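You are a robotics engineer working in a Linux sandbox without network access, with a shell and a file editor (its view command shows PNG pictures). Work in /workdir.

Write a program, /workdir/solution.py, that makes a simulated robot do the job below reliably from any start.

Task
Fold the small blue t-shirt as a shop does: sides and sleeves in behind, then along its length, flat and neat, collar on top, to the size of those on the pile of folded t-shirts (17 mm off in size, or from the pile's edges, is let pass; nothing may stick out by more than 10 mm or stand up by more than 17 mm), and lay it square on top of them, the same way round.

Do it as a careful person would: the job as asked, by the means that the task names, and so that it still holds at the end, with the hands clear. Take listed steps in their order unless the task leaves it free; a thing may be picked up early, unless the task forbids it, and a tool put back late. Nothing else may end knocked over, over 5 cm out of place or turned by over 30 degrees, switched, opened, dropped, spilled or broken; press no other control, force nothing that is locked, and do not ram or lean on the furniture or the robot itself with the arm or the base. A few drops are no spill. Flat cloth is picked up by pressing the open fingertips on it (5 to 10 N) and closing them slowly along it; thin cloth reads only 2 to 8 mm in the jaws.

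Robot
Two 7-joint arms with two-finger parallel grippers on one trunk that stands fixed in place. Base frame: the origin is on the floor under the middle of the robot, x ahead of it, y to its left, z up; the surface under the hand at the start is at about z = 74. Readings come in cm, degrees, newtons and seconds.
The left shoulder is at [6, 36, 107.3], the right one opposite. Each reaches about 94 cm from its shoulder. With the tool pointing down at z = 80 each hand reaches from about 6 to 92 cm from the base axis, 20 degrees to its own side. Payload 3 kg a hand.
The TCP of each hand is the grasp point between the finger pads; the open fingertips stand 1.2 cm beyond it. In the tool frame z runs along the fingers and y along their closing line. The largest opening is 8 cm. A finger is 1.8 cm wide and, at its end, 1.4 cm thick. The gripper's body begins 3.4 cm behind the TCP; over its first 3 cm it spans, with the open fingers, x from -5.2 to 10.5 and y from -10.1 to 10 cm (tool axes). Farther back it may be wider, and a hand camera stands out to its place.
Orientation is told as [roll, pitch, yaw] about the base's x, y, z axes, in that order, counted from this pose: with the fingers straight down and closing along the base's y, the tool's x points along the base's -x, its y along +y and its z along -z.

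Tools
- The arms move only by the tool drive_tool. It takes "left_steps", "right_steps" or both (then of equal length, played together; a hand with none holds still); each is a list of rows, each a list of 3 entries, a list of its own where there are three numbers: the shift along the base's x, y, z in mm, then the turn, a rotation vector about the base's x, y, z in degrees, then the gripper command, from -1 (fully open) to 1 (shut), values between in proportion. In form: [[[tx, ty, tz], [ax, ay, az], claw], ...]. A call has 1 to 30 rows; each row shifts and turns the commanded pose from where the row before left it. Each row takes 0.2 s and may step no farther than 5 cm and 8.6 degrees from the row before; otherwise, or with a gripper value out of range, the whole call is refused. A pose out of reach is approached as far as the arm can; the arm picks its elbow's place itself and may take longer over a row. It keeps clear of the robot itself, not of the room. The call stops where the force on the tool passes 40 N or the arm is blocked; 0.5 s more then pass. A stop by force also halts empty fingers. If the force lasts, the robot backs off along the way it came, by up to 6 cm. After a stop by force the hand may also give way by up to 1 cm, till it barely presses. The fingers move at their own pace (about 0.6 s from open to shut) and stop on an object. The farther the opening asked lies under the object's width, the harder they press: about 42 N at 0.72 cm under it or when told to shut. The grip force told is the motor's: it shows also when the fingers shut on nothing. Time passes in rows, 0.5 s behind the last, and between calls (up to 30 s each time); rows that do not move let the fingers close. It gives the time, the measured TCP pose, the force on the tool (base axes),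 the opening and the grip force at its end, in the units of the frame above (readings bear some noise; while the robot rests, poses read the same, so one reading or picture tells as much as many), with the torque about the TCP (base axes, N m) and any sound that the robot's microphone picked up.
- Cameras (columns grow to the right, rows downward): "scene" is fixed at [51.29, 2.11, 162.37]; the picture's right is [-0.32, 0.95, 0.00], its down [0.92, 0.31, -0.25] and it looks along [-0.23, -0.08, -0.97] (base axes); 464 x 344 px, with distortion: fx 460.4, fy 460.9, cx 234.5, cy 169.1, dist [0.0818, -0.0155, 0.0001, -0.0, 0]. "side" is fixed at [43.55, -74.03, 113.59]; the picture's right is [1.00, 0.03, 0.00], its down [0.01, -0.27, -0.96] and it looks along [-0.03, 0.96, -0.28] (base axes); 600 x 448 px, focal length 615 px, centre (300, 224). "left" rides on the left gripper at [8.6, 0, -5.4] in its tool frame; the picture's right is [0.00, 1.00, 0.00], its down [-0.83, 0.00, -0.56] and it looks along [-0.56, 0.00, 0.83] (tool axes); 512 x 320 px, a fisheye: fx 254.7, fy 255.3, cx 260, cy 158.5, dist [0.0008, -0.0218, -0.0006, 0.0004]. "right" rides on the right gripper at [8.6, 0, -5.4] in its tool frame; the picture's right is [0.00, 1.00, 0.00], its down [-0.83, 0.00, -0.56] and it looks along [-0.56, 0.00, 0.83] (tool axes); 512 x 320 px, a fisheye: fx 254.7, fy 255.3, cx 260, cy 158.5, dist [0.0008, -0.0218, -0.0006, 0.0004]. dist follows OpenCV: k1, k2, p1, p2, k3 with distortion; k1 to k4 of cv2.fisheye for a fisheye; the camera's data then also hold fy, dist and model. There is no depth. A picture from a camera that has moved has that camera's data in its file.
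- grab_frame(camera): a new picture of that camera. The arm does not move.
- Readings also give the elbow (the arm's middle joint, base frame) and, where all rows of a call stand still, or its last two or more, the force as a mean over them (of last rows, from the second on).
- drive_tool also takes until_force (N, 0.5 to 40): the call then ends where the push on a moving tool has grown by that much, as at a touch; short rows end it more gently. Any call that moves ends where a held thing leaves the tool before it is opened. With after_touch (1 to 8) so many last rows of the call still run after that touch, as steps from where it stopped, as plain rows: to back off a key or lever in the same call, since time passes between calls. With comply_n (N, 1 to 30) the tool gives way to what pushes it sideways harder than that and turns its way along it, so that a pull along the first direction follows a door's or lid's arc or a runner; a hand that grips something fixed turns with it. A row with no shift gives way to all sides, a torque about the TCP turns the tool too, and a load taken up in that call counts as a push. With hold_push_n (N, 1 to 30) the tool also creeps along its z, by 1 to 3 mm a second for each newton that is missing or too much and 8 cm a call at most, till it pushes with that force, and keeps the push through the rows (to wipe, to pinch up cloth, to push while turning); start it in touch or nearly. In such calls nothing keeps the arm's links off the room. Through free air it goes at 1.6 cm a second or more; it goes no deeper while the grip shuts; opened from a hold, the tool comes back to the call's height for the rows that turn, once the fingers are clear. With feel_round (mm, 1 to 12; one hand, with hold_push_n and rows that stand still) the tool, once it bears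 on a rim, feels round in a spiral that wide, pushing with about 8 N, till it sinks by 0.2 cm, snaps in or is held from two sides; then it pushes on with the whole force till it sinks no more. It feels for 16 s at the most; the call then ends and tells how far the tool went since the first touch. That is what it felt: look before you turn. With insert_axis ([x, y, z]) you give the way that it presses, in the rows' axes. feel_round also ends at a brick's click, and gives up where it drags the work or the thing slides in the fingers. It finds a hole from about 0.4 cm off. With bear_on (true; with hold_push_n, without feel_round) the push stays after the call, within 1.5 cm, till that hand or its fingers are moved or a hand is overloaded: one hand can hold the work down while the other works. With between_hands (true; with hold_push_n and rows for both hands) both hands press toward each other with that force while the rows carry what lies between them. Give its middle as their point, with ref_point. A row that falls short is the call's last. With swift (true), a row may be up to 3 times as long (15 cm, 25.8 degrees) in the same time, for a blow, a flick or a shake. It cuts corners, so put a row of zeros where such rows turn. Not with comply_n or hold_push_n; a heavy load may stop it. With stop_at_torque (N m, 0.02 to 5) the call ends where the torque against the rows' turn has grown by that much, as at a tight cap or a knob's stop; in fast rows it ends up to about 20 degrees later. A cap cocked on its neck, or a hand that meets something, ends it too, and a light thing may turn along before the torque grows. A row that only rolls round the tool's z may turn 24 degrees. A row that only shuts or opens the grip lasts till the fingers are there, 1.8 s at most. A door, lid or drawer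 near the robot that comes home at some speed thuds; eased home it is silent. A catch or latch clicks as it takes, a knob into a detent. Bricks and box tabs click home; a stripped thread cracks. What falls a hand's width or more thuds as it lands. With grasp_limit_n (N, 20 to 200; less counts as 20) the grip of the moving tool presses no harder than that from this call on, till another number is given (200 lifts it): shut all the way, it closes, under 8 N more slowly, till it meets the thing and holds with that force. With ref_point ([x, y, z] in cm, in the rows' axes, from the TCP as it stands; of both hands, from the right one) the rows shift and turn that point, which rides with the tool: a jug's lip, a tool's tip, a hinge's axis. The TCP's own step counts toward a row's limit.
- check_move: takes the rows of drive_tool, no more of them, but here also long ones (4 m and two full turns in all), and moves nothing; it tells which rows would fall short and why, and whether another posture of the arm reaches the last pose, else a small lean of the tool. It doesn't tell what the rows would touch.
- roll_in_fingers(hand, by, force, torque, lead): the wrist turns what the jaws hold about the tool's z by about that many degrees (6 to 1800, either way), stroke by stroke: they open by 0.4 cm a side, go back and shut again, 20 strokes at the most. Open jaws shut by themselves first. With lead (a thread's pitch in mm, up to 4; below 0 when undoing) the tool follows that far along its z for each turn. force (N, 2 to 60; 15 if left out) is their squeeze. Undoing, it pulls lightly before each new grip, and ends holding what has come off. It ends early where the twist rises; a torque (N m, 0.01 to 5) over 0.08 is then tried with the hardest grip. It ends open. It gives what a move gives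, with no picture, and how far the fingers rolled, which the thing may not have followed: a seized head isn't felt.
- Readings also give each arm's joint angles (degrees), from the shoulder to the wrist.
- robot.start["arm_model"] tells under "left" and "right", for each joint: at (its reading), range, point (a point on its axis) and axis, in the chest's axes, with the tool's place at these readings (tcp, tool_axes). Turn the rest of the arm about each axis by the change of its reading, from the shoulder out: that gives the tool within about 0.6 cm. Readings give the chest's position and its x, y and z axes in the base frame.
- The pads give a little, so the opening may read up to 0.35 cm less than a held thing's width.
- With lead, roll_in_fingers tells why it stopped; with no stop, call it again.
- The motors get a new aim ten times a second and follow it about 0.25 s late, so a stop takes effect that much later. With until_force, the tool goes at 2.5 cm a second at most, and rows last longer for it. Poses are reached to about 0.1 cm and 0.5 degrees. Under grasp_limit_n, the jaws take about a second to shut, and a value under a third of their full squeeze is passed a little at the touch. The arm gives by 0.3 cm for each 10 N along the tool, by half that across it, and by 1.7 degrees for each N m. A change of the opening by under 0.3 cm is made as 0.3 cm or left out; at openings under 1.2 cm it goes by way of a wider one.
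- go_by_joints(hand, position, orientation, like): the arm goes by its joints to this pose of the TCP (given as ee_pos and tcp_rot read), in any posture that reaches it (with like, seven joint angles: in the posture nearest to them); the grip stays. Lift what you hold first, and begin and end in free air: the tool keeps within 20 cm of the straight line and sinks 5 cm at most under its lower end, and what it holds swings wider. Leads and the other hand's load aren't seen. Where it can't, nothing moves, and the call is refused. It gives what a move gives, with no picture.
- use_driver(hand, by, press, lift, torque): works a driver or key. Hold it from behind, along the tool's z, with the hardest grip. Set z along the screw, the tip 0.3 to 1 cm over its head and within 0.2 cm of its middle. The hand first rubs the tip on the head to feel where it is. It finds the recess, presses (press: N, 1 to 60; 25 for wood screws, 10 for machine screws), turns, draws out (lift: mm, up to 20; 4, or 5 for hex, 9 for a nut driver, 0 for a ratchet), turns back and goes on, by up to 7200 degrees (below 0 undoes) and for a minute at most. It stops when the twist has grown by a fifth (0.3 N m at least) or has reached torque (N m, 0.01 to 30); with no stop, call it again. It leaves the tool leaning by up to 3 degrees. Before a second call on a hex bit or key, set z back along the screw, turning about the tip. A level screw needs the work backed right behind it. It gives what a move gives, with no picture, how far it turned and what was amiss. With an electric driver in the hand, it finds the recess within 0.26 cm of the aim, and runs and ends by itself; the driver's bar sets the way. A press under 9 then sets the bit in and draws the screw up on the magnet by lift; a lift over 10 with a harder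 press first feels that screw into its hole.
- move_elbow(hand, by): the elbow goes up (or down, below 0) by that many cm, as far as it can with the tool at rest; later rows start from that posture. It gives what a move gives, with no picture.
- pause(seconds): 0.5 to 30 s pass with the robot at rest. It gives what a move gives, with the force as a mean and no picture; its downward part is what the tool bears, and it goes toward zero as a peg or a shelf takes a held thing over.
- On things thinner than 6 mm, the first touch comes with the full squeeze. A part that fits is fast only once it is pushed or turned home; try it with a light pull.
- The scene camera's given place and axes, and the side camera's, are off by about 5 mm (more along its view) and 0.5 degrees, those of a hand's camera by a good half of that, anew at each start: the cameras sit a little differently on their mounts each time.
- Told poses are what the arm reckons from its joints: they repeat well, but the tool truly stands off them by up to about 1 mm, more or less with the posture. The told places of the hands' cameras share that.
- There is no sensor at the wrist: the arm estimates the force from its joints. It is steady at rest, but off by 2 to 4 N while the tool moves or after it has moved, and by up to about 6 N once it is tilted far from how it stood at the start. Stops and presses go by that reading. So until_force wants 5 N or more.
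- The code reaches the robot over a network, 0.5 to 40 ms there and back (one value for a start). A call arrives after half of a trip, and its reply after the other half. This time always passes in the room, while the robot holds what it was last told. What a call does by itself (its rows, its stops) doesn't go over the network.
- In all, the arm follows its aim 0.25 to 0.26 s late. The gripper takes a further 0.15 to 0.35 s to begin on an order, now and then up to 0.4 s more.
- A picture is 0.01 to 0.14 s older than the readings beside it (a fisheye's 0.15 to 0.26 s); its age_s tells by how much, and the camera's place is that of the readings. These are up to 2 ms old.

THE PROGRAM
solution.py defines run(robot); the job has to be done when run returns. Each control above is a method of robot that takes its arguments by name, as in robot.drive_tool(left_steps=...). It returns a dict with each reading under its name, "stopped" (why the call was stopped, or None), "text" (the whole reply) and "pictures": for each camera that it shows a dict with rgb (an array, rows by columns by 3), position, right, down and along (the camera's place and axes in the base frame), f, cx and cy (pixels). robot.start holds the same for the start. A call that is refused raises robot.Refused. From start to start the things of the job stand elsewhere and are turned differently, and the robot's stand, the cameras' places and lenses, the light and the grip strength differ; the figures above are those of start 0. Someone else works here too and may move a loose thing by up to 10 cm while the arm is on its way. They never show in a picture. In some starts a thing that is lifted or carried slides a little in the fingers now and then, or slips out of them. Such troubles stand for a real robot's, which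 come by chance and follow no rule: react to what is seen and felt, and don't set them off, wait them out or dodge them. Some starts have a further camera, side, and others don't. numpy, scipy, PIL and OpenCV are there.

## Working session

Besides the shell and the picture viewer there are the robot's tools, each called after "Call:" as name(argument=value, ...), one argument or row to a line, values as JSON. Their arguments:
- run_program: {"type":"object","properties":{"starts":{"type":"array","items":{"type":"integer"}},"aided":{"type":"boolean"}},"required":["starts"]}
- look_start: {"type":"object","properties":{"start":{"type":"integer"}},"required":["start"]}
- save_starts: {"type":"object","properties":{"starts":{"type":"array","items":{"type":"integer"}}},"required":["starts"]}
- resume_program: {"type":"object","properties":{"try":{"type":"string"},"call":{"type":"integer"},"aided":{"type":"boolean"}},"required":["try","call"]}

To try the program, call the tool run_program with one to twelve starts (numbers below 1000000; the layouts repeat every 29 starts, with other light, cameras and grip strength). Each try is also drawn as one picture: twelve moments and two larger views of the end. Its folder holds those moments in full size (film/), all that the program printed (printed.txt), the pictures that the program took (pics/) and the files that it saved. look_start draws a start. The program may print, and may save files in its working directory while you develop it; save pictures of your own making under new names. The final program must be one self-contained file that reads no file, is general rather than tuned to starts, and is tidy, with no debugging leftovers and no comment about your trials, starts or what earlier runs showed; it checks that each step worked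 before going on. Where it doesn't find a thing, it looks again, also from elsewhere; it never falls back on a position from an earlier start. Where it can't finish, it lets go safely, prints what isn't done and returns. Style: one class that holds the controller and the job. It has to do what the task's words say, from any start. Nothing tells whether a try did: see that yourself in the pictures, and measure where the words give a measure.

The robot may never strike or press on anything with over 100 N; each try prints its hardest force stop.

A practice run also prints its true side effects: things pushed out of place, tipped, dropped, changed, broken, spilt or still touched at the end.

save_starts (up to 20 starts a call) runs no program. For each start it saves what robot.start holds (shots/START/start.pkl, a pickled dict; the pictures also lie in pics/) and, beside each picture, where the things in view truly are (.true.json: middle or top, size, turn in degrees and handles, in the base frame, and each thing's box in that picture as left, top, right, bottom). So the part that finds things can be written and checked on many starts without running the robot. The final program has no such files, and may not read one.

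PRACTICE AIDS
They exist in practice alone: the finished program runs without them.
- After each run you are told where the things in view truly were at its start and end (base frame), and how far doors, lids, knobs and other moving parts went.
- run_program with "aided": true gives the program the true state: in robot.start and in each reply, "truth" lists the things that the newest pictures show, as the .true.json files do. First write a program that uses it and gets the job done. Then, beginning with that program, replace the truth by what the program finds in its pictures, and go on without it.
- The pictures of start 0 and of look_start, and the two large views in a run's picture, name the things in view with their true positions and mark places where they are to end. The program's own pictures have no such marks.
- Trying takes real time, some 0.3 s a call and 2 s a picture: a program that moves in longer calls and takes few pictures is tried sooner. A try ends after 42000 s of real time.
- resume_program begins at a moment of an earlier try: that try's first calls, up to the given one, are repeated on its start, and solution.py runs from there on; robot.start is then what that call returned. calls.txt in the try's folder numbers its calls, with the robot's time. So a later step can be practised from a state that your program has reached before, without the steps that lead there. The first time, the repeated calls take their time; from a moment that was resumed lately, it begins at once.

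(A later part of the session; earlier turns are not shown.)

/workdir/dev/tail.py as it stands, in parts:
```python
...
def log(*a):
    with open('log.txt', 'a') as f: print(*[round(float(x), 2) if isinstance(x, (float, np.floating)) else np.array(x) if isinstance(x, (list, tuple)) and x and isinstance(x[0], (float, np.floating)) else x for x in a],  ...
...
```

```bash
cd /workdir && grep -v "^    J" runs/017_start89/log.txt | cut -c1-230
```

```text
{'PATS': (-4, 0, 4)}
  look 0
  Tblue [ 50.8 -10.9  74.2] [[27.0, -26.6, 74.2], [28.3, 6.6, 74.2], [63.3, 13.8, 74.3], [61.3, -36.6, 74.3]] [ 71.1 -11.8  74.2] top 74.8 [[61.3, -36.6, 74.3], [63.3, 13.8, 74.3], [28.3, 6.6, 74.2], [27.0, -26.6, 74.2]]
  Tred [ 53.  -50.2  77.1] -13.0
  look 1
  Tblue [ 50.8 -10.9  74.2] [[27.0, -26.6, 74.2], [28.3, 6.6, 74.2], [63.3, 13.8, 74.3], [61.3, -36.6, 74.3]] [ 71.1 -11.8  74.2] top 74.8 [[61.3, -36.6, 74.3], [63.3, 13.8, 74.3], [28.3, 6.6, 74.2], [27.0, -26.6, 74.2]]
  Tred [ 53.  -50.2  77.1] -13.0
  t=2.3  |l [40.47, 4.99, 101.51] err[-0.05 -0.01 -0.  ] F[0.4, 0.3, -0.5] o4.03 g0 |r [55.52, -26.97, 101.49] err[-0.    0.03 -0.02] F[0.3, 0.3, -0.5] o4.00 g0
  look 2
  Tblue [ 50.8 -10.9  74.2] [[27.0, -26.6, 74.2], [28.3, 6.6, 74.2], [63.3, 13.8, 74.3], [61.3, -36.6, 74.3]] [ 71.1 -11.8  74.2] top 74.8 [[61.3, -36.6, 74.3], [63.3, 13.8, 74.3], [28.3, 6.6, 74.2], [27.0, -26.6, 74.2]]
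  Tred [ 53.  -50.2  77.1] -13.0
fit 0 [ 27.77 -10.03  -1.97] 0.98 stray 0.57
  t=4.9  |r [49.86, -49.58, 101.65] err[-0.05 -0.04  0.02] F[-0.7, 1.7, -1.8] o4.00 g0
  look 3
  Tblue [ 50.8 -10.9  74.2] [[27.0, -26.6, 74.2], [28.3, 6.6, 74.2], [63.3, 13.8, 74.3], [61.3, -36.6, 74.3]] [ 71.1 -11.8  74.2] top 74.8 [[61.3, -36.6, 74.3], [63.3, 13.8, 74.3], [28.3, 6.6, 74.2], [27.0, -26.6, 74.2]]
  Tred [ 53.  -50.2  77.1] -13.0
square_up [ 52.92 -49.91 -11.66] [17.01 18.59]
square_up [ 52.92 -49.91 -11.66] [17.01 18.59]
measure_folded red [ 53.   -49.93 -11.66] [22.08 18.  ]
  t=6.7  |r [52.91, -49.93, 81.71] err[-0.09 -0.    0.01] F[0.0, 0.3, -1.7] o4.00 g0
  t=9.6 a hand fell short |r [52.91, -49.96, 78.95] err[0. 0. 0.] F[-4.7, 1.2, 10.0] o4.00 g0
  t=10.5  |r [52.89, -49.93, 86.77] err[-0.02  0.03 -0.18] F[-0.5, 0.3, -0.2] o4.00 g0
feel right 77.75
  t=12.7  |l [47.99, -2.73, 77.73] err[-0.04 -0.01  0.03] F[0.0, -0.6, 0.0] o4.03 g0
  t=15.6 a hand fell short |l [47.95, -2.69, 75.55] err[0. 0. 0.] F[-0.2, -0.9, 2.1] o4.03 g0
  t=21.1  |l [48.01, -2.71, 75.46] err[ 0.06 -0.02 -0.09] F[-1.7, 0.3, 5.8] o4.03 g0
  t=22.0  |l [47.94, -2.7, 83.25] err[-0.07  0.01 -0.21] F[0.9, 0.1, -1.2] o4.03 g0
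feel left 74.26
  t=23.7  |r [50.9, -49.54, 101.48] err[ 0.02 -0.05  0.1 ] F[-0.3, 0.6, -1.1] o4.00 g0
  look 4
  Tblue [ 50.8 -10.9  74.2] [[27.0, -26.6, 74.2], [28.4, 6.6, 74.2], [63.3, 13.8, 74.2], [61.3, -36.6, 74.2]] [ 71.1 -11.8  74.2] top 74.7 [[61.3, -36.6, 74.2], [63.3, 13.8, 74.2], [28.4, 6.6, 74.2], [27.0, -26.6, 74.2]]
  Tred [ 53.  -50.2  77.1] -13.0
square_up [ 52.93 -49.97 -11.54] [17.13 18.72]
square_up [ 52.93 -49.97 -11.54] [17.13 18.72]
measure_folded red [ 53.03 -49.99 -11.54] [22.19 18.12]
  t=26.0  |l [41.29, 5.53, 101.46] err[ 0.01  0.02 -0.01] F[-0.6, 0.2, -0.1] o4.03 g0 |r [55.24, -26.94, 101.59] err[0.07 0.04 0.12] F[-0.2, 0.8, -0.1] o4.00 g0
  look 5
  Tblue [ 50.8 -10.9  74.2] [[27.0, -26.6, 74.2], [28.4, 6.6, 74.2], [63.3, 13.8, 74.2], [61.3, -36.6, 74.2]] [ 71.1 -11.8  74.2] top 74.7 [[61.3, -36.6, 74.2], [63.3, 13.8, 74.2], [28.4, 6.6, 74.2], [27.0, -26.6, 74.2]]
  Tred [ 53.  -50.2  77.1] -13.0
fit 0 [27.77 -9.87 -2.03] 0.98 stray 0.65
better_place None
  t=29.0  |l [29.07, -25.37, 85.19] err[0.05 0.06 0.03] F[-0.3, -1.1, -0.7] o3.03 g0 |r [60.69, -35.73, 85.26] err[ 0.04 -0.06  0.1 ] F[-0.7, 0.0, -1.5] o3.40 g0
  look 6
  Tblue [ 50.8 -10.9  74.2] [[27.0, -26.6, 74.2], [28.4, 6.6, 74.2], [63.3, 13.8, 74.2], [61.3, -36.6, 74.2]] [ 71.1 -11.8  74.2] top 74.7 [[61.3, -36.6, 74.2], [63.3, 13.8, 74.2], [28.4, 6.6, 74.2], [27.0, -26.6, 74.2]]
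  Tred [ 53.  -50.2  77.1] -13.0
fit 0 [27.73 -9.84 -2.62] 0.93 stray 0.58
  t=31.3  |l [28.92, -25.5, 75.37] err[ 0.08 -0.04  0.31] F[-0.5, 1.5, 7.2] o3.00 g0 |r [60.77, -36.2, 75.35] err[ 0.13 -0.07  0.29] F[-2.0, 0.0, 3.1] o3.40 g0
  t=33.6  |l [28.97, -24.09, 75.39] err[ 0.06 -0.13  0.33] F[0.3, -0.9, 5.8] o0.37 g34 |r [60.64, -34.47, 75.39] err[0.21 0.03 0.33] F[0.0, -1.1, 3.1] o0.22 g34
pinch [(0.37, 34.3), (0.22, 33.9)]
  t=35.5  |l [29.14, -19.83, 79.58] err[ 0.04 -0.03  0.05] F[0.1, -2.2, -0.9] o0.37 g34 |r [61.07, -22.19, 87.04] err[ 0.07 -0.08  0.12] F[-1.0, 0.6, -1.6] o0.22 g34
  t=37.5  |l [29.33, -15.64, 76.28] err[ 0.04 -0.    0.02] F[0.3, -1.0, 1.1] o0.37 g34 |r [61.73, -9.66, 76.71] err[0.17 0.06 0.15] F[-1.4, 0.4, -1.2] o0.22 g34
  t=40.1  |r [62.25, -7.05, 83.65] err[0.1  0.04 0.09] F[-0.6, -1.1, -0.5] o3.00 g0 |l [29.46, -12.94, 83.25] err[ 0.05 -0.   -0.01] F[0.6, -0.5, -0.3] o2.96 g0
fold_side right None
  t=43.4  |l [56.48, 4.85, 101.43] err[ 0.07 -0.02 -0.04] F[0.9, 0.9, 0.0] o3.85 g0 |r [40.1, -26.39, 101.55] err[0.14 0.02 0.08] F[0.3, 0.0, -1.0] o3.85 g0
  look 7
  Tblue [50.7 -8.5 74.4] [[28.0, -12.6, 75.8], [28.3, 5.9, 74.2], [63.2, 13.0, 74.2], [61.9, -8.0, 75.2]] [ 70.7 -12.7  74.2] top 76.0 [[69.4, -21.6, 74.8], [63.2, 13.0, 74.2], [28.3, 5.9, 74.2], [27.1, -18.6, 75.2]]
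  Tred [ 53.  -50.2  77.1] -13.0
fit 1 [ 27.44 -10.21  -2.95] 0.99 stray 0.52
side_is_in right True
  t=47.2  |l [62.53, 12.64, 85.17] err[0.09 0.   0.01] F[0.9, -0.2, -0.6] o3.26 g0 |r [30.18, 5.17, 85.32] err[ 0.14 -0.01  0.16] F[-0.6, 1.2, -0.5] o2.92 g0
  look 8
  Tblue [50.7 -8.5 74.4] [[28.0, -12.6, 75.8], [28.3, 5.9, 74.2], [63.2, 13.0, 74.2], [61.9, -8.0, 75.2]] [ 70.7 -12.7  74.2] top 76.0 [[69.4, -21.6, 74.8], [63.2, 13.0, 74.2], [28.3, 5.9, 74.2], [27.1, -18.6, 75.2]]
fit 1 [ 27.53 -10.77  -2.74] 0.91 stray 0.64
  t=49.5  |l [62.45, 12.36, 75.35] err[ 0.07 -0.    0.29] F[-2.8, 0.3, 5.8] o3.26 g0 |r [30.24, 4.61, 75.32] err[0.13 0.08 0.26] F[0.2, -1.0, 3.2] o2.96 g1
  t=56.2  |l [62.14, 10.67, 75.4] err[ 0.12 -0.08  0.34] F[2.3, -1.3, 5.4] o0.22 g34 |r [30.19, 3.09, 75.42] err[0.15 0.06 0.36] F[0.7, 0.3, 4.0] o0.30 g9
pinch [(0.22, 33.5), (0.3, 8.8)]
  t=58.1  |l [61.53, -1.62, 87.13] err[0.11 0.02 0.  ] F[-0.1, 0.0, -1.2] o0.22 g34 |r [30.05, -0.92, 79.53] err[0.21 0.06 0.13] F[-0.7, 0.6, -1.0] o0.26 g9
  t=60.4  |l [60.93, -14.05, 77.0] err[ 0.1  -0.02  0.04] F[0.6, -0.7, -0.5] o0.22 g35 |r [29.82, -4.97, 76.45] err[0.17 0.02 0.19] F[-0.5, 0.8, -0.4] o0.26 g8
  t=62.5  |l [61.26, -16.73, 84.05] err[ 0.09 -0.02  0.09] F[-0.6, -1.1, -0.6] o3.03 g0 |r [29.69, -7.68, 83.42] err[0.17 0.01 0.16] F[-2.0, -0.1, 0.2] o2.96 g0
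fold_side left None
  t=65.6  |l [56.35, 3.88, 101.47] err[ 0.11  0.   -0.  ] F[-0.7, -0.1, 1.8] o4.03 g0 |r [39.94, -27.34, 101.67] err[0.22 0.03 0.2 ] F[-0.8, 0.5, -1.0] o4.07 g0
  look 9
  Tblue [ 50.5 -11.2  74.6] [[27.9, -12.9, 75.8], [27.9, -6.9, 75.8], [61.4, -16.0, 75.7], [61.8, -7.3, 75.0]] [ 70.6 -12.2  74.2] top 76.2 [[69.4, -21.2, 74.5], [70.4, -3.2, 75.0], [27.8, -0.8, 74.2], [27.2, -18.9, 75.2]]
  Tred [ 53.  -50.2  77.1] -13.0
fit 2 [27.42 -9.79 -2.67] 0.99 stray 0.57
side_is_in left True
better_place [30.42 -6.79 -2.67]
  t=68.1  |l [60.51, -11.37, 82.54] err[ 0.12 -0.04 -0.07] F[-0.6, 0.0, -1.1] o7.99 g0 |r [36.6, -10.16, 82.76] err[0.19 0.05 0.15] F[0.1, -1.1, -1.7] o7.96 g0
  t=71.2  |l [63.44, -8.33, 83.66] err[0.05 0.   0.05] F[-0.3, -1.1, 0.2] o7.99 g0 |r [39.51, -7.23, 83.82] err[ 0.1  -0.02  0.21] F[-1.3, -0.1, -0.4] o7.96 g0
  t=75.1  |l [61.17, 6.74, 95.13] err[ 0.08 -0.05 -0.03] F[-0.4, 0.0, -1.1] o4.59 g0 |r [59.85, -23.16, 95.27] err[0.16 0.02 0.11] F[-1.2, -0.7, -0.2] o4.59 g0
  look 10
  Tblue [53.4 -8.2 74.6] [[31.0, -10.0, 75.8], [30.9, -4.1, 75.8], [64.3, -13.1, 75.4], [64.7, -4.3, 74.9]] [73.4 -9.3 74.2] top 76.1 [[72.2, -18.4, 74.5], [73.3, -0.3, 74.8], [30.8, 2.0, 74.2], [30.4, -16.0, 75.2]]
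  Tred [ 53.  -50.2  77.1] -13.0
fit 2 [29.8  -6.51 -3.24] 0.97 stray 1.32
square_up [29.78 -6.99 -2.98] [18.46 17.8 ]
  t=78.5  |l [72.13, -1.69, 75.53] err[ 0.12 -0.01  0.26] F[0.4, -0.5, 3.5] o4.62 g0 |r [71.43, -16.64, 75.54] err[0.2  0.02 0.28] F[-1.7, -0.3, 1.2] o4.59 g0
  t=85.2  |l [69.88, -1.62, 75.62] err[ 0.17 -0.06  0.36] F[0.0, -0.8, 6.4] o0.78 g6 |r [69.18, -16.56, 75.6] err[ 0.25 -0.02  0.34] F[0.6, -0.6, 3.9] o0.48 g9
pinch [(0.78, 5.6), (0.48, 9.3)]
  t=87.9  |l [51.73, -0.61, 92.06] err[ 0.23  0.   -0.05] F[0.9, -1.1, -1.1] o0.37 g35 |r [50.98, -15.59, 92.23] err[0.26 0.   0.12] F[-0.2, -0.6, -1.2] o0.44 g9
  t=89.8  |l [33.41, 0.26, 76.76] err[ 0.13 -0.07  0.1 ] F[-0.8, 0.6, 2.9] o0.37 g34 |r [32.73, -14.61, 76.78] err[0.23 0.04 0.12] F[-0.2, 0.2, 0.6] o0.44 g8
  t=92.0  |l [30.78, 0.49, 83.63] err[ 0.19  0.02 -0.03] F[0.3, -0.9, 0.0] o2.96 g0 |r [30.06, -14.53, 83.73] err[ 0.25 -0.03  0.04] F[-0.3, 0.0, -0.5] o3.03 g0
fold_length None
  t=97.1  |l [60.04, 27.96, 101.16] err[ 0.04 -0.04  0.  ] F[0.5, -0.3, -1.5] o3.96 g0 |r [36.89, -7.42, 99.62] err[ 0.25 -0.07  0.03] F[0.4, -0.4, -0.4] o3.92 g0
  t=98.2  |r [36.83, -7.44, 99.64] err[ 0.19 -0.09  0.05] F[-1.0, 0.0, -1.1] o3.92 g0
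  look 11
  Tblue [39.9 -7.1 75.3] [[31.5, -9.2, 75.5], [31.6, -3.2, 75.1], [37.6, -1.2, 74.8], [37.4, -3.5, 76.4]] [28.2 -6.9 74.2] top 77.4 [[49.4, -17.3, 74.8], [50.4, 1.5, 74.6], [29.4, 1.7, 74.8], [28.5, -15.7, 75.2]]
square_up [ 38.89  -7.12 177.19] [18.94 18.34]
measure_folded blue [ 38.93  -7.12 177.19] [23.26 18.84]
length_is_folded True
  t=101.4  |r [51.11, -49.67, 101.49] err[ 0.2  -0.11  0.11] F[-1.6, -0.1, -0.3] o3.92 g0
  look 12
  Tblue [39.9 -7.1 75.3] [[31.5, -9.2, 75.5], [31.6, -3.2, 75.1], [37.6, -1.2, 74.8], [37.4, -3.5, 76.4]] [28.2 -6.9 74.2] top 77.4 [[49.4, -17.3, 74.8], [50.4, 1.5, 74.6], [29.4, 1.7, 74.8], [28.5, -15.7, 75.2]]
  Tred [ 53.  -50.2  77.1] -13.0
square_up [ 53.04 -50.02 -11.64] [17.14 18.75]
square_up [ 53.04 -50.02 -11.64] [17.14 18.75]
measure_folded red [ 53.09 -50.03 -11.64] [22.25 18.15]
staging_place [ 80.58 -32.58   3.36]
  t=107.2  |r [39.04, -7.18, 82.79] err[ 0.11 -0.06 -0.07] F[1.0, -0.9, -1.6] o7.99 g0
  t=113.7  |r [43.54, -7.07, 76.15] err[0.36 0.05 0.29] F[0.3, 0.3, 9.0] o7.99 g0
  t=115.5  |r [43.34, -7.15, 83.8] err[ 0.16 -0.03 -0.06] F[-1.6, 0.6, -2.0] o7.99 g0
  t=117.2  |r [41.17, -7.19, 99.63] err[ 0.16 -0.07  0.04] F[0.0, 0.2, -1.2] o4.00 g0
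  look 13
  Tblue [42.8 -7.3 75.2] [[50.9, -4.0, 75.5], [51.5, -10.3, 75.0], [45.5, -13.3, 74.8], [45.7, -10.7, 76.0]] [54.3 -6.3 74.2] top 77.0 [[33.3, -17.0, 74.6], [54.0, -15.1, 74.9], [53.0, 2.8, 75.2], [32.2, 1.8, 74.7]]
square_up [43.52 -6.94  4.03] [19.18 18.7 ]
measure_folded blue [43.56 -6.94  4.03] [22.38 19.14]
  t=119.1  |r [43.75, -7.05, 82.87] err[ 0.19 -0.11  0.01] F[-0.1, -0.5, -0.4] o7.99 g0
  t=124.9  |r [80.68, -32.62, 83.73] err[ 0.1  -0.04 -0.13] F[-0.2, 0.5, -1.6] o7.99 g0
  t=126.6  |r [77.27, -32.81, 99.44] err[ 0.14 -0.03 -0.  ] F[-0.1, 0.6, -0.3] o4.00 g0
  look 14
  Tblue [ 79.7 -32.7  75.2] [[87.9, -29.4, 75.5], [88.4, -35.8, 75.0], [82.4, -38.8, 74.8], [82.6, -36.2, 75.9]] [ 91.2 -31.8  74.2] top 77.0 [[70.0, -42.3, 74.6], [90.9, -40.6, 74.9], [89.9, -22.6, 75.1], [69.2, -23.5, 74.8]]
  Tred [ 53.  -50.2  77.1] -13.0
square_up [ 80.62 -32.32   3.78] [19.   18.73]
measure_folded blue [ 80.67 -32.32   3.78] [22.54 19.07]
  t=129.0  |r [51.04, -49.62, 101.36] err[ 0.07 -0.03 -0.02] F[-0.9, -0.3, -0.9] o4.00 g0
  look 15
  Tblue [ 79.7 -32.7  75.2] [[87.9, -29.4, 75.5], [88.4, -35.8, 75.0], [82.4, -38.8, 74.8], [82.6, -36.2, 75.9]] [ 91.2 -31.8  74.2] top 77.0 [[70.0, -42.3, 74.6], [90.9, -40.6, 74.9], [89.9, -22.6, 75.1], [69.2, -23.5, 74.8]]
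  Tred [ 53.  -50.2  77.1] -13.0
square_up [ 53.   -50.12 -11.54] [17.19 18.73]
square_up [ 53.   -50.12 -11.54] [17.19 18.73]
measure_folded red [ 53.06 -50.14 -11.54] [22.3  18.16]
  t=131.8  |r [71.8, -40.91, 86.14] err[ 0.11  0.02 -0.02] F[-1.0, 0.1, -0.7] o4.29 g0
  look 16
  Tblue [ 79.7 -32.7  75.2] [[87.9, -29.4, 75.5], [88.4, -35.8, 75.0], [82.4, -38.8, 74.8], [82.6, -36.2, 75.9]] [ 91.2 -31.8  74.2] top 77.0 [[70.0, -42.3, 74.6], [90.9, -40.6, 74.9], [89.9, -22.6, 75.1], [69.2, -23.5, 74.8]]
  Tred [ 53.  -50.2  77.1] -13.0
corner 61 0.2 0.1
  t=134.4  |r [71.84, -40.97, 75.89] err[ 0.15 -0.04  0.18] F[-1.2, 0.8, 4.3] o4.22 g0
  t=141.1  |r [73.36, -39.53, 75.97] err[ 0.15 -0.05  0.26] F[-1.0, -0.2, 6.0] o0.59 g19
pinch [(0.59, 18.7)]
  t=145.0  |r [43.43, -55.53, 80.3] err[ 0.12 -0.01  0.15] F[2.3, 1.4, 4.1] o0.52 g34
  t=146.8  |r [42.13, -56.22, 87.11] err[ 0.14  0.01 -0.04] F[-0.5, 0.3, -1.8] o3.03 g0
lay_on_pile None
  t=149.1  |r [51.06, -49.74, 103.4] err[ 0.12 -0.04  0.02] F[-0.2, 1.4, -0.7] o4.03 g0
  look 17
  Tblue [ 51.7 -50.7  79.3] [[61.2, -48.8, 79.1], [60.0, -55.4, 79.2], [53.2, -56.8, 79.0], [53.8, -55.0, 80.7]] [ 62.5 -53.8  78.3] top 81.2 [[59.4, -62.4, 79.1], [64.0, -44.1, 79.9], [44.0, -39.2, 79.0], [40.6, -57.5, 79.5]]
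  Tred [ 53.  -50.2  77.1] -13.0
square_up [ 52.81 -50.65 -11.46] [19.24 20.79]
measure_folded blue [ 52.85 -50.66 -11.46] [22.56 20.22]
lies_on_pile True
  t=151.1  |r [49.02, -49.93, 83.38] err[ 0.09 -0.07  0.03] F[-1.0, 0.6, -0.9] o6.03 g0
  t=155.2  |r [56.84, -51.46, 83.3] err[ 0.07 -0.01 -0.05] F[-0.2, 0.4, -1.9] o6.03 g0
  t=157.9  |r [50.88, -50.13, 103.41] err[0.15 0.09 0.03] F[-0.6, 0.2, -1.1] o4.03 g0
  look 18
  Tblue [ 51.7 -50.6  79.2] [[61.3, -48.7, 79.0], [60.0, -55.5, 79.2], [53.1, -56.9, 79.0], [54.0, -54.9, 80.4]] [ 62.6 -53.9  78.3] top 81.1 [[59.5, -62.5, 78.9], [64.0, -44.1, 80.1], [44.0, -39.2, 79.0], [40.5, -57.1, 78.8]]
  Tred [ 53.  -50.2  77.1] -13.0
square_up [ 52.82 -50.53 -12.02] [19.1  20.82]
measure_folded blue [ 52.86 -50.54 -12.02] [22.56 20.16]
```

```bash
cd /workdir && rm -f /tmp/m.png; cat dev/mont.py dev/om.py; python dev/mont.py 3 520 runs/017_start89/17look_right.png runs/017_start89/19end_side.png runs/017_start89/15look_right.png $(ls runs/017_start{75,77,85,58}/*look_right.png | awk -F/ '{a[$2]=$0} END{for(k in a) print a[k]}' | sort) runs/017_start58/*end_scene.png runs/017_start85/*end_side.png
```

```text
import sys,glob,os
from PIL import Image, ImageDraw
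def mont(files,out='/tmp/m.png',cols=3,w=600):
    ims=[Image.open(f).convert('RGB') for f in files]
    ims=[im.resize((w,int(im.height*w/im.width)),Image.LANCZOS) for im in ims]
    rows=[ims[i:i+cols] for i in range(0,len(ims),cols)]
    W=Image.new('RGB',(cols*w,sum(max(i.height for i in r) for r in rows))); y=0;k=0
    for r in rows:
        for j,im in enumerate(r):
            ImageDraw.Draw(im).text((3,3),os.path.basename(files[k]),fill='yellow');k+=1
            W.paste(im,(j*w,y))
        y+=max(i.height for i in r)
    W.save(out)
if __name__=='__main__':
    mont(sys.argv[3:],cols=int(sys.argv[1]),w=int(sys.argv[2]))
import sys,pickle,glob,os; sys.path.insert(0,'/workdir/dev')
from cam import *
def om(files,xr,yr,res,cols,z=74.8,out='/tmp/m.png'):
    ims=[]
    for f in files:
        im=grid(ortho(pickle.load(open(f,'rb')),z,xr,yr,res),xr,yr,res)
        im=np.clip(im*(150/np.percentile(im[...,2],85)),0,255).astype('u1')
        cv2.putText(im,f.split('start')[-1][:-4],(3,im.shape[0]-5),0,0.45,(255,255,0)); ims.append(im)
    while len(ims)%cols: ims.append(0*ims[0])
    save(out,np.vstack([np.hstack(ims[i:i+cols]) for i in range(0,len(ims),cols)]))
```

View /tmp/m.png

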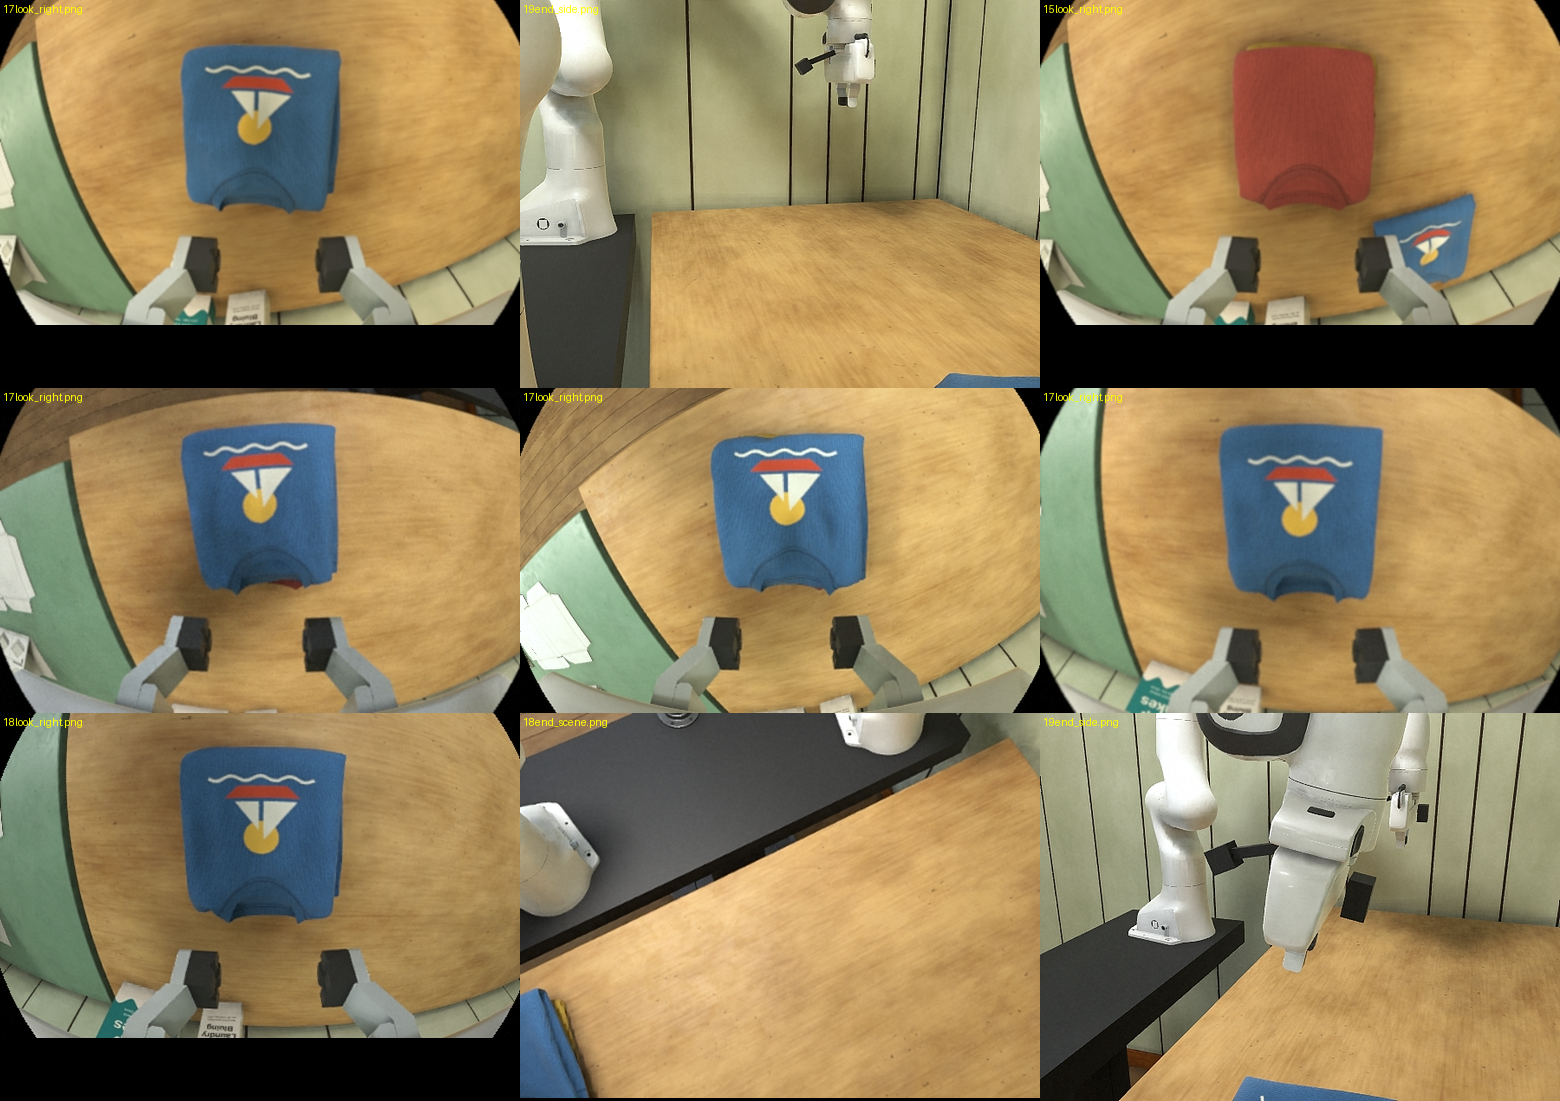

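```bash
cd /workdir && python dev/skew.py runs/012_start* 2>&1 | cut -c1-250; grep -h "Tblue\|measure_folded blue\|^blue" runs/01[345]_start82/log.txt | cut -c1-260
```

```text
runs/012_start46 strip w[20.2 19.4] neck[43.4 -0.4] hem[ 0.9 -4.3  1.   4. ] slv[34.  -4.8 34.6  3.4]
     [23.7x20.3 k-0.1 a2.5 z3.4] [22.7x20.5 k-0.5 a2.4 z3.2] [22.9x20.5 k-0.4 a2.5 z3.1] [21.3x19.6 k-1.6 a1.5 z7.0] [21.4x19.6 k-1.5 a1.4 z7.0] [21.4x19.6 k-1.5 a1.5 z7.0]
     seen centre [2.8 4.1] dhead 3.0 corners [13.7 -4.3] [11.4 15.2] [-7.6 13.2] [-6.5 -5.2] neck [13.1  4. ]
runs/012_start48 strip w[20.9 19.5] neck[43.6 -0.2] hem[ 1.  -4.   1.   4.1] slv[34.3 -4.2 33.7  3.8]
     [23.5x20.2 k+2.5 a2.9 z3.3] [23.4x20.2 k+1.5 a4.0 z3.4] [23.5x20.3 k+1.5 a4.1 z3.3] [23.2x20.1 k+1.5 a3.9 z3.3] [23.4x20.3 k+1.5 a4.0 z3.3] [23.4x20.2 k+1.4 a4.0 z3.3]
     seen centre [22.8 23.1] dhead 16.3 corners [15.1 11. ] [35.3 17.4] [29.1 35.1] [ 9.4 28.9] neck [33.1 26.8]
runs/012_start64 strip w[19.7 18.8] neck[43.4 -0.2] hem[ 1.5 -3.3  1.   2.9] slv[34.3 -5.2 34.7  4.9]
     [22.5x18.5 k-0.3 a2.1 z3.9] [22.2x18.8 k-0.3 a2.1 z3.3] [22.4x18.9 k-0.3 a2.1 z3.3] [20.7x18.7 k-1.4 a1.2 z6.8] [20.9x18.6 k-1.4 a1.2 z6.8] [20.8x18.6 k-1.4 a1.1 z6.8]
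     seen centre [2.5 3.5] dhead 3.6 corners [-6.6 -5.9] [13.3 -4.7] [11.6 14.5] [-7.2 12.9] neck [13.1  3.7]
runs/012_start65 strip w[18.7 19.9] neck[43.4  1.3] hem[ 1.3 -3.7  0.3  3.4] slv[34.3 -4.7 33.3  5.5]
     [21.2x19.5 k-2.3 a-1.0 z3.7] [22.3x19.6 k-3.1 a2.7 z3.4] [22.4x19.6 k-3.0 a2.7 z3.4] [22.3x20.3 k-3.4 a2.7 z7.1] [22.4x20.2 k-3.4 a2.7 z6.9] [22.4x20.2 k-3.3 a2.8 z6.9]
     seen centre [0.1 0.5] dhead 1.8 corners [ 9.7 -9.6] [ 7.7 11.4] [-10.8   9.8] [-10.2  -8.6] neck [10.8 -1.8]
runs/012_start71 strip w[19.6 18.9] neck[43.6 -0.5] hem[ 0.9 -3.4  1.   3.2] slv[34.  -4.9 33.5  5.3]
     [22.1x18.8 k+1.1 a1.6 z3.6] [22.2x18.9 k+0.8 a1.4 z3.4] [22.4x18.9 k+0.9 a1.5 z3.4]
     seen centre [23.9 21.3] dhead 1.1 corners [13.7 11.7] [33.2 12.3] [32.6 31.1] [13.2 30.5] neck [34.1 22.2]
runs/012_start82 strip w[19.8 18.7] neck[43.3 -0.6] hem[ 0.6 -3.9  0.9  4.2] slv[34.1 -4.7 34.   4.2]
     [22.6x19.8 k+1.5 a3.2 z3.7] [22.6x20.1 k+1.4 a3.4 z3.5] [22.7x20.1 k+1.4 a3.4 z3.4] [21.1x18.7 k+0.3 a2.6 z6.7] [21.2x18.6 k+0.3 a2.6 z6.6] [21.2x18.7 k+0.4 a2.5 z6.6]
     seen centre [3.8 4.2] dhead 2.5 corners [-5.8 -5.4] [14.6 -3.6] [13.2 14.1] [-7.5 12.9] neck [14.1  4.9]
  Tblue [ 50.6 -38.2  79.2] [[55.3, -30.7, 78.9], [59.9, -36.8, 79.0], [52.0, -32.6, 79.4], [56.1, -39.7, 79.5]] [ 60.1 -31.2  78.3] top 81.3 [[48.3, -51.5, 79.6], [64.6, -39.0, 78.9], [53.8, -24.4, 79.5], [36.8, -36.7, 79.1]]
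blue [ 51.61 -37.5   36.21] 22.5 19.36
  Tblue [ 50.4 -39.1  79.2] [[55.0, -31.7, 78.9], [59.7, -37.7, 79.0], [51.8, -33.6, 79.5], [55.8, -40.7, 79.5]] [ 59.8 -32.1  78.3] top 81.3 [[48.1, -52.4, 79.6], [64.3, -39.8, 79.2], [53.3, -25.3, 79.3], [36.6, -37.6, 79.1]]
blue [ 51.31 -38.48  36.76] 22.44 19.46
  Tblue [ 50.4 -39.1  79.1] [[55.0, -31.7, 78.9], [59.7, -37.7, 79.0], [51.7, -33.5, 79.5], [55.8, -40.7, 79.5]] [ 59.7 -32.1  78.3] top 81.2 [[48.1, -52.4, 79.5], [64.3, -39.8, 79.2], [53.3, -25.3, 79.2], [36.5, -37.7, 78.8]]
blue [ 51.25 -38.51  36.84] 22.7 19.45
  Tblue [ 50.3 -39.1  79.1] [[55.0, -31.7, 78.9], [59.7, -37.7, 79.0], [51.7, -33.5, 79.5], [55.8, -40.7, 79.5]] [ 59.7 -32.   78.3] top 81.2 [[48.1, -52.4, 79.5], [64.3, -39.8, 79.2], [53.1, -25.3, 79.1], [36.4, -37.7, 78.7]]
blue [ 51.21 -38.55  36.9 ] 22.76 19.47
```

```bash
cd /workdir && for s in 77 58; do echo == $s; grep -v "^    J" runs/017_start$s/log.txt | sed -n '/side_is_in left/,/length_is_folded/p' | cut -c1-250; done
```

```text
== 77
side_is_in left True
better_place None
  t=76.2  |l [67.85, 19.6, 95.2] err[0.09 0.05 0.04] F[-1.2, -1.0, 0.0] o4.58 g0 |r [66.46, -10.43, 95.11] err[-0.08 -0.01 -0.05] F[-0.5, 2.6, -0.3] o4.62 g0
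  look 10
  Tblue [60.3  5.  74.6] [[37.8, 2.6, 75.7], [37.8, 8.7, 75.7], [71.0, 0.7, 75.7], [70.9, 9.7, 75.1]] [80.5  4.3 74.2] top 76.3 [[37.2, -3.3, 75.3], [79.5, -4.6, 74.9], [80.1, 13.4, 74.7], [37.6, 14.6, 74.8]]
  Tred [ 61.9 -37.5  77.1] 6.0
fit 2 [37.01  5.63 -1.39] 0.98 stray 1.27
square_up [37.01  5.45 -0.74] [19.47 18.48]
  t=79.8  |l [79.15, 12.51, 75.58] err[0.15 0.1  0.24] F[-3.3, -0.6, 6.3] o4.58 g1 |r [78.79, -2.55, 75.7] err[-0.02  0.04  0.25] F[-0.4, 1.0, 4.8] o4.65 g1
  t=81.9  |l [76.92, 12.52, 75.64] err[0.22 0.08 0.38] F[0.9, -0.7, 7.0] o0.38 g40 |r [76.58, -2.5, 75.8] err[0.07 0.06 0.38] F[2.6, 0.2, 5.5] o0.42 g40
pinch [(0.38, 40.2), (0.42, 40.1)]
  t=84.2  |l [58.5, 12.73, 92.08] err[ 0.06  0.05 -0.05] F[-2.2, -1.5, 0.4] o0.38 g40 |r [58.21, -2.33, 92.07] err[-0.04 -0.01 -0.06] F[0.5, 2.1, 0.8] o0.42 g40
  t=86.1  |l [40.24, 12.94, 76.73] err[0.05 0.03 0.07] F[-0.4, 0.5, 4.8] o0.38 g40 |r [39.82, -2.01, 76.81] err[-0.17  0.08  0.15] F[-0.1, 1.2, 5.2] o0.42 g40
  t=88.1  |l [37.54, 13.07, 83.58] err[ 0.05  0.12 -0.08] F[-2.2, -1.7, -1.2] o2.97 g0 |r [37.29, -2.1, 83.62] err[-0.   -0.05 -0.04] F[0.6, 0.5, 0.9] o3.01 g0
fold_length None
  t=92.2  |l [60.04, 38.37, 101.08] err[ 0.04  0.03 -0.08] F[-0.4, -0.3, -0.3] o3.99 g0 |r [43.83, 5.43, 99.55] err[-0.02  0.07 -0.04] F[-0.3, -1.1, -1.3] o4.03 g0
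  t=93.4  |r [43.83, 5.43, 99.51] err[-0.02  0.07 -0.08] F[-0.4, -0.7, -0.5] o4.03 g0
  look 11
  Tblue [43.3  5.  75.1] [[35.9, 3.1, 74.8], [36.5, 9.8, 74.9], [38.0, 9.5, 75.0], [40.0, 9.2, 75.9]] [33.8  4.3 70.9] top 77.2 [[52.7, -5.6, 75.8], [53.9, 13.4, 75.5], [32.5, 13.5, 74.1], [31.4, -3.5, 72.8]]
square_up [ 43.02   4.93 174.27] [19.54 20.05]
measure_folded blue [ 43.19   4.91 174.27] [22.53 19.99]
length_is_folded True
== 58
side_is_in left True
better_place None
  t=70.8  |l [59.1, 12.16, 95.05] err[ 0.02 -0.06 -0.12] F[1.1, -0.6, -1.0] o4.64 g0 |r [54.39, -17.31, 95.17] err[0.02 0.1  0.  ] F[0.0, 0.1, 0.4] o4.59 g0
  look 10
  Tblue [49.9 -1.2 74.7] [[27.1, -0.6, 75.8], [28.4, 4.2, 75.6], [60.2, -7.8, 75.8], [60.9, 3.1, 75.0]] [69.8 -4.4 74.2] top 76.4 [[68.2, -12.5, 74.4], [70.6, 4.4, 75.1], [28.6, 10.6, 74.2], [25.8, -6.6, 74.3]]
  Tred [ 37.6 -51.8  77.1] -5.0
fit 2 [27.08  2.27 -8.57] 1.0 stray 0.79
square_up [27.05  2.01 -8.28] [18.57 17.92]
  t=74.4  |l [69.6, 3.35, 75.55] err[ 0.01 -0.05  0.28] F[-0.8, -0.7, 5.1] o4.64 g0 |r [67.52, -11.39, 75.56] err[0.09 0.06 0.29] F[-0.6, 2.4, 6.1] o4.61 g0
  t=77.3  |l [67.41, 3.65, 75.6] err[ 0.1  -0.08  0.33] F[1.5, 1.1, 6.1] o0.43 g21 |r [65.25, -11.05, 75.62] err[0.1  0.06 0.35] F[0.8, 1.8, 7.8] o0.34 g33
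pinch [(0.43, 20.8), (0.34, 33.1)]
  t=79.4  |l [49.58, 6.25, 91.7] err[-0.06 -0.05 -0.08] F[1.5, -1.5, -0.8] o0.40 g20 |r [47.48, -8.5, 91.81] err[0.   0.04 0.03] F[1.8, 1.7, -1.4] o0.34 g34
  t=81.3  |l [31.86, 8.83, 76.68] err[-0.11 -0.04  0.01] F[1.3, 0.7, 4.4] o0.40 g20 |r [29.79, -5.94, 76.68] err[-0.02  0.03  0.01] F[0.5, -0.1, 3.4] o0.32 g33
  t=83.8  |l [29.28, 9.27, 83.56] err[-0.02  0.01 -0.11] F[-0.2, -1.8, -1.9] o3.01 g0 |r [27.08, -5.6, 83.63] err[-0.06 -0.02 -0.04] F[1.8, 0.6, 0.2] o3.02 g0
fold_length None
  t=89.1  |l [59.98, 33.49, 101.05] err[-0.02 -0.14 -0.12] F[0.6, 0.3, -1.2] o3.90 g0 |r [34.5, 0.94, 99.56] err[ 0.09  0.   -0.04] F[0.4, 2.1, -0.8] o3.94 g0
  t=90.9  |r [34.46, 0.96, 99.52] err[ 0.05  0.02 -0.08] F[1.5, 0.7, -0.4] o3.94 g0
  look 11
  Tblue [37.1  0.9 75.3] [[27.7, -0.2, 75.7], [28.9, 5.1, 74.8], [36.4, 5.2, 75.0], [35.4, 6.1, 76.3]] [26.1  0.9 74.2] top 77.7 [[44.8, -9.7, 74.6], [47.0, 8.8, 75.0], [29.4, 11.8, 74.9], [25.5, -6.6, 75.3]]
square_up [ 36.23   0.98 170.02] [18.46 18.58]
measure_folded blue [ 36.43   0.95 170.02] [22.51 18.72]
length_is_folded True
```

```bash
cd /workdir && cat > dev/lenfold.py <<'E'
import sys,re,numpy as np
np.set_printoptions(precision=1,suppress=True,linewidth=220,floatmode='fixed')
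def R(a): a=np.radians(a); return np.array([[np.cos(a),-np.sin(a)],[np.sin(a),np.cos(a)]])
def nums(l): return np.array([float(x) for x in re.findall(r'-?\d+\.?\d*',l)])
for d in sys.argv[1:]:
    T=None; strip=None; H=[]; P=None
    for l in open(d+'/log.txt'):
        if 'Tblue' in l: v=nums(l); T=dict(c=v[:3],own=v[3:15].reshape(4,3),neck=v[15:18],top=v[18],cor=v[19:31].reshape(4,3))
        if l.startswith('measure_folded red'): P=nums(l)[3:5]+1.05 if strip is None else P
        if (l.startswith('square_up') or l.startswith('strip [')) and T and np.linalg.norm(T['neck'][:2]-T['own'][0,:2])>35 and np.linalg.norm(nums(l)[:2]-T['own'][:2,:2].mean(0))<4:
            strip=nums(l); loc=lambda p:(p[...,:2]-strip[:2])@R(strip[2]); T0=T; H=[]
        if l.startswith('  t=') and '|l' in l and '|r' in l and strip is not None:
            a=[nums(x) for x in l.split('|')[1:]]
            if a[0][-2]<1: H.append(np.r_[loc(np.array([x[:2] for x in a])).mean(0),a[0][-2],a[1][-2]])
        if (l.startswith('measure_folded blue') or l.startswith('blue [')) and strip is not None:
            v=nums(l); srt=lambda c:(lambda q:q[np.lexsort((q[:,1],q[:,0]>q[:,0].mean()))])(loc(c)).ravel()
            print(d[5:],'pile',P,'w',strip[-2:],'| before neck',loc(T0['neck']),'hemflap',loc(T0['own'][:2]).mean(0),'cor',srt(T0['cor']))
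            print('      hands',H[0],H[-1],'after neck',loc(T['neck']),'hemflap',loc(T['own'][:2]).mean(0),'cor',srt(T['cor']),'size',v[3:5],'dh %.1f'%(v[2]-180-strip[2]))
            break
E
python dev/lenfold.py runs/017_start{89,75,77,85,58} runs/012_start{46,48,64,65,71,82}
```

```text
017_start89 pile [23.2 19.2] w [18.5 17.8] | before neck [43.7 -0.0] hemflap [1.2 0.0] cor [ 1.1 -9.0  0.6  9.0 43.0 -9.2 43.1  8.9]
      hands [39.8 -0.0  0.8  0.5] [ 3.3 -0.0  0.4  0.4] after neck [-1.6  0.0] hemflap [1.7 0.9] cor [-0.8 -8.8 -0.8  8.7 20.1 -9.3 20.2  9.6] size [23.3 18.8] dh 0.2
017_start75 pile [22.5 18.6] w [18.6 18.3] | before neck [43.4 -0.6] hemflap [ 1.0 -0.3] cor [ 0.2 -8.6  0.8  8.9 42.4 -9.3 43.0  8.6]
      hands [39.7 -0.1  0.4  0.4] [ 4.5 -0.1  0.4  0.4] after neck [-0.0 -0.8] hemflap [ 1.5 -0.6] cor [ 0.1 -8.5  0.2  8.1 19.6 -9.5 20.4  9.2] size [21.6 18.0] dh 0.5
017_start77 pile [23.3 19.3] w [19.5 18.5] | before neck [43.5 -0.6] hemflap [0.8 0.2] cor [ 0.3 -8.7  0.5  9.2 42.6 -9.5 43.0  8.5]
      hands [39.7  0.1  0.4  0.4] [3.0 0.1 0.4 0.4] after neck [-3.2 -1.2] hemflap [-0.8  1.0] cor [ -5.5  -9.0  -4.6   8.0  15.8 -10.8  16.8   8.2] size [22.5 20.0] dh -5.0
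017_start85 pile [23.2 19.4] w [19.5 18.9] | before neck [43.3 -0.5] hemflap [ 0.4 -0.3] cor [ 0.1 -9.5  0.2  9.3 42.4 -9.4 42.8  8.6]
      hands [39.7  0.1  0.4  0.4] [ 3.1 -0.0  0.4  0.4] after neck [-4.1 -1.2] hemflap [-0.5 -0.2] cor [ -3.6  -8.7  -3.0   7.4  16.8 -10.9  17.9   8.1] size [24.0 19.4] dh -2.6
017_start58 pile [22.9 19.0] w [18.6 17.9] | before neck [43.2 -0.2] hemflap [ 0.7 -0.1] cor [ 0.0 -8.7  0.3  8.7 42.8 -8.4 42.8  8.6]
      hands [39.7  0.0  0.4  0.3] [ 3.8 -0.0  0.4  0.3] after neck [-0.8 -1.2] hemflap [1.2 0.6] cor [-0.3 -8.7  0.9 10.0 19.3 -9.0 18.8  9.6] size [22.5 18.7] dh -1.7
012_start46 pile None w [20.2 19.4] | before neck [43.4 -0.4] hemflap [ 1.0 -0.1] cor [ 0.4 -9.4  0.7  9.5 42.8 -9.4 42.9  8.5]
      hands [39.7 -0.0  0.4  0.4] [ 3.3 -0.0  0.4  0.4] after neck [-1.4  0.0] hemflap [ 1.1 -0.1] cor [-0.8 -8.5  0.0  9.6 20.3 -8.5 19.1 10.5] size [23.7 20.3] dh 2.6
012_start48 pile None w [20.9 19.5] | before neck [43.6 -0.2] hemflap [1.0 0.0] cor [ 0.4 -9.6  0.6  9.5 42.8 -9.4 43.0  8.8]
      hands [39.7 -0.1  0.4  0.4] [ 3.6 -0.1  0.4  0.4] after neck [-1.2 -1.4] hemflap [1.7 1.1] cor [-1.1 -9.3 -2.0  8.4 19.9 -9.3 19.4  9.8] size [23.5 20.2] dh -0.6
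012_start64 pile None w [19.7 18.8] | before neck [43.4 -0.2] hemflap [ 1.2 -0.2] cor [ 0.6 -9.1  0.6  9.3 42.8 -9.3 42.8  8.9]
      hands [39.7  0.1  0.5  0.4] [4.3 0.1 0.5 0.4] after neck [-0.2  0.1] hemflap [ 1.9 -0.3] cor [ 0.0 -8.8  1.2  9.2 20.1 -9.6 20.6  9.4] size [22.5 18.5] dh 1.4
012_start65 pile None w [18.7 19.9] | before neck [43.4  1.3] hemflap [ 0.8 -0.1] cor [ 1.0 -9.4  0.2  9.1 43.1 -7.7 42.9  9.5]
      hands [39.7  0.0  0.4  0.4] [3.7 0.0 0.4 0.4] after neck [1.9 1.8] hemflap [ 1.1 -0.8] cor [ 1.4 -9.8 -0.8  8.7 19.4 -8.7 18.7 10.3] size [21.2 19.5] dh 4.2
012_start71 pile None w [19.6 18.9] | before neck [43.6 -0.5] hemflap [ 1.0 -0.1] cor [ 0.5 -9.5  0.9  9.3 43.2 -8.7 43.1  8.6]
      hands [39.7 -0.0  0.4  0.6] [ 4.7 -0.0  0.4  0.6] after neck [-1.0 -0.8] hemflap [0.6 0.2] cor [ 0.4 -9.1  0.2  9.4 20.2 -8.7 19.3 10.2] size [22.1 18.8] dh 1.9
012_start82 pile None w [19.8 18.7] | before neck [43.3 -0.6] hemflap [0.7 0.1] cor [ 0.3 -9.7  0.7  9.3 42.7 -9.5 42.7  8.6]
      hands [39.7  0.0  0.3  0.5] [3.8 0.1 0.3 0.5] after neck [-3.2 -0.7] hemflap [0.1 0.8] cor [-2.6 -9.1 -0.3  9.7 18.4 -9.6 18.0  9.4] size [22.6 19.8] dh -1.2
```

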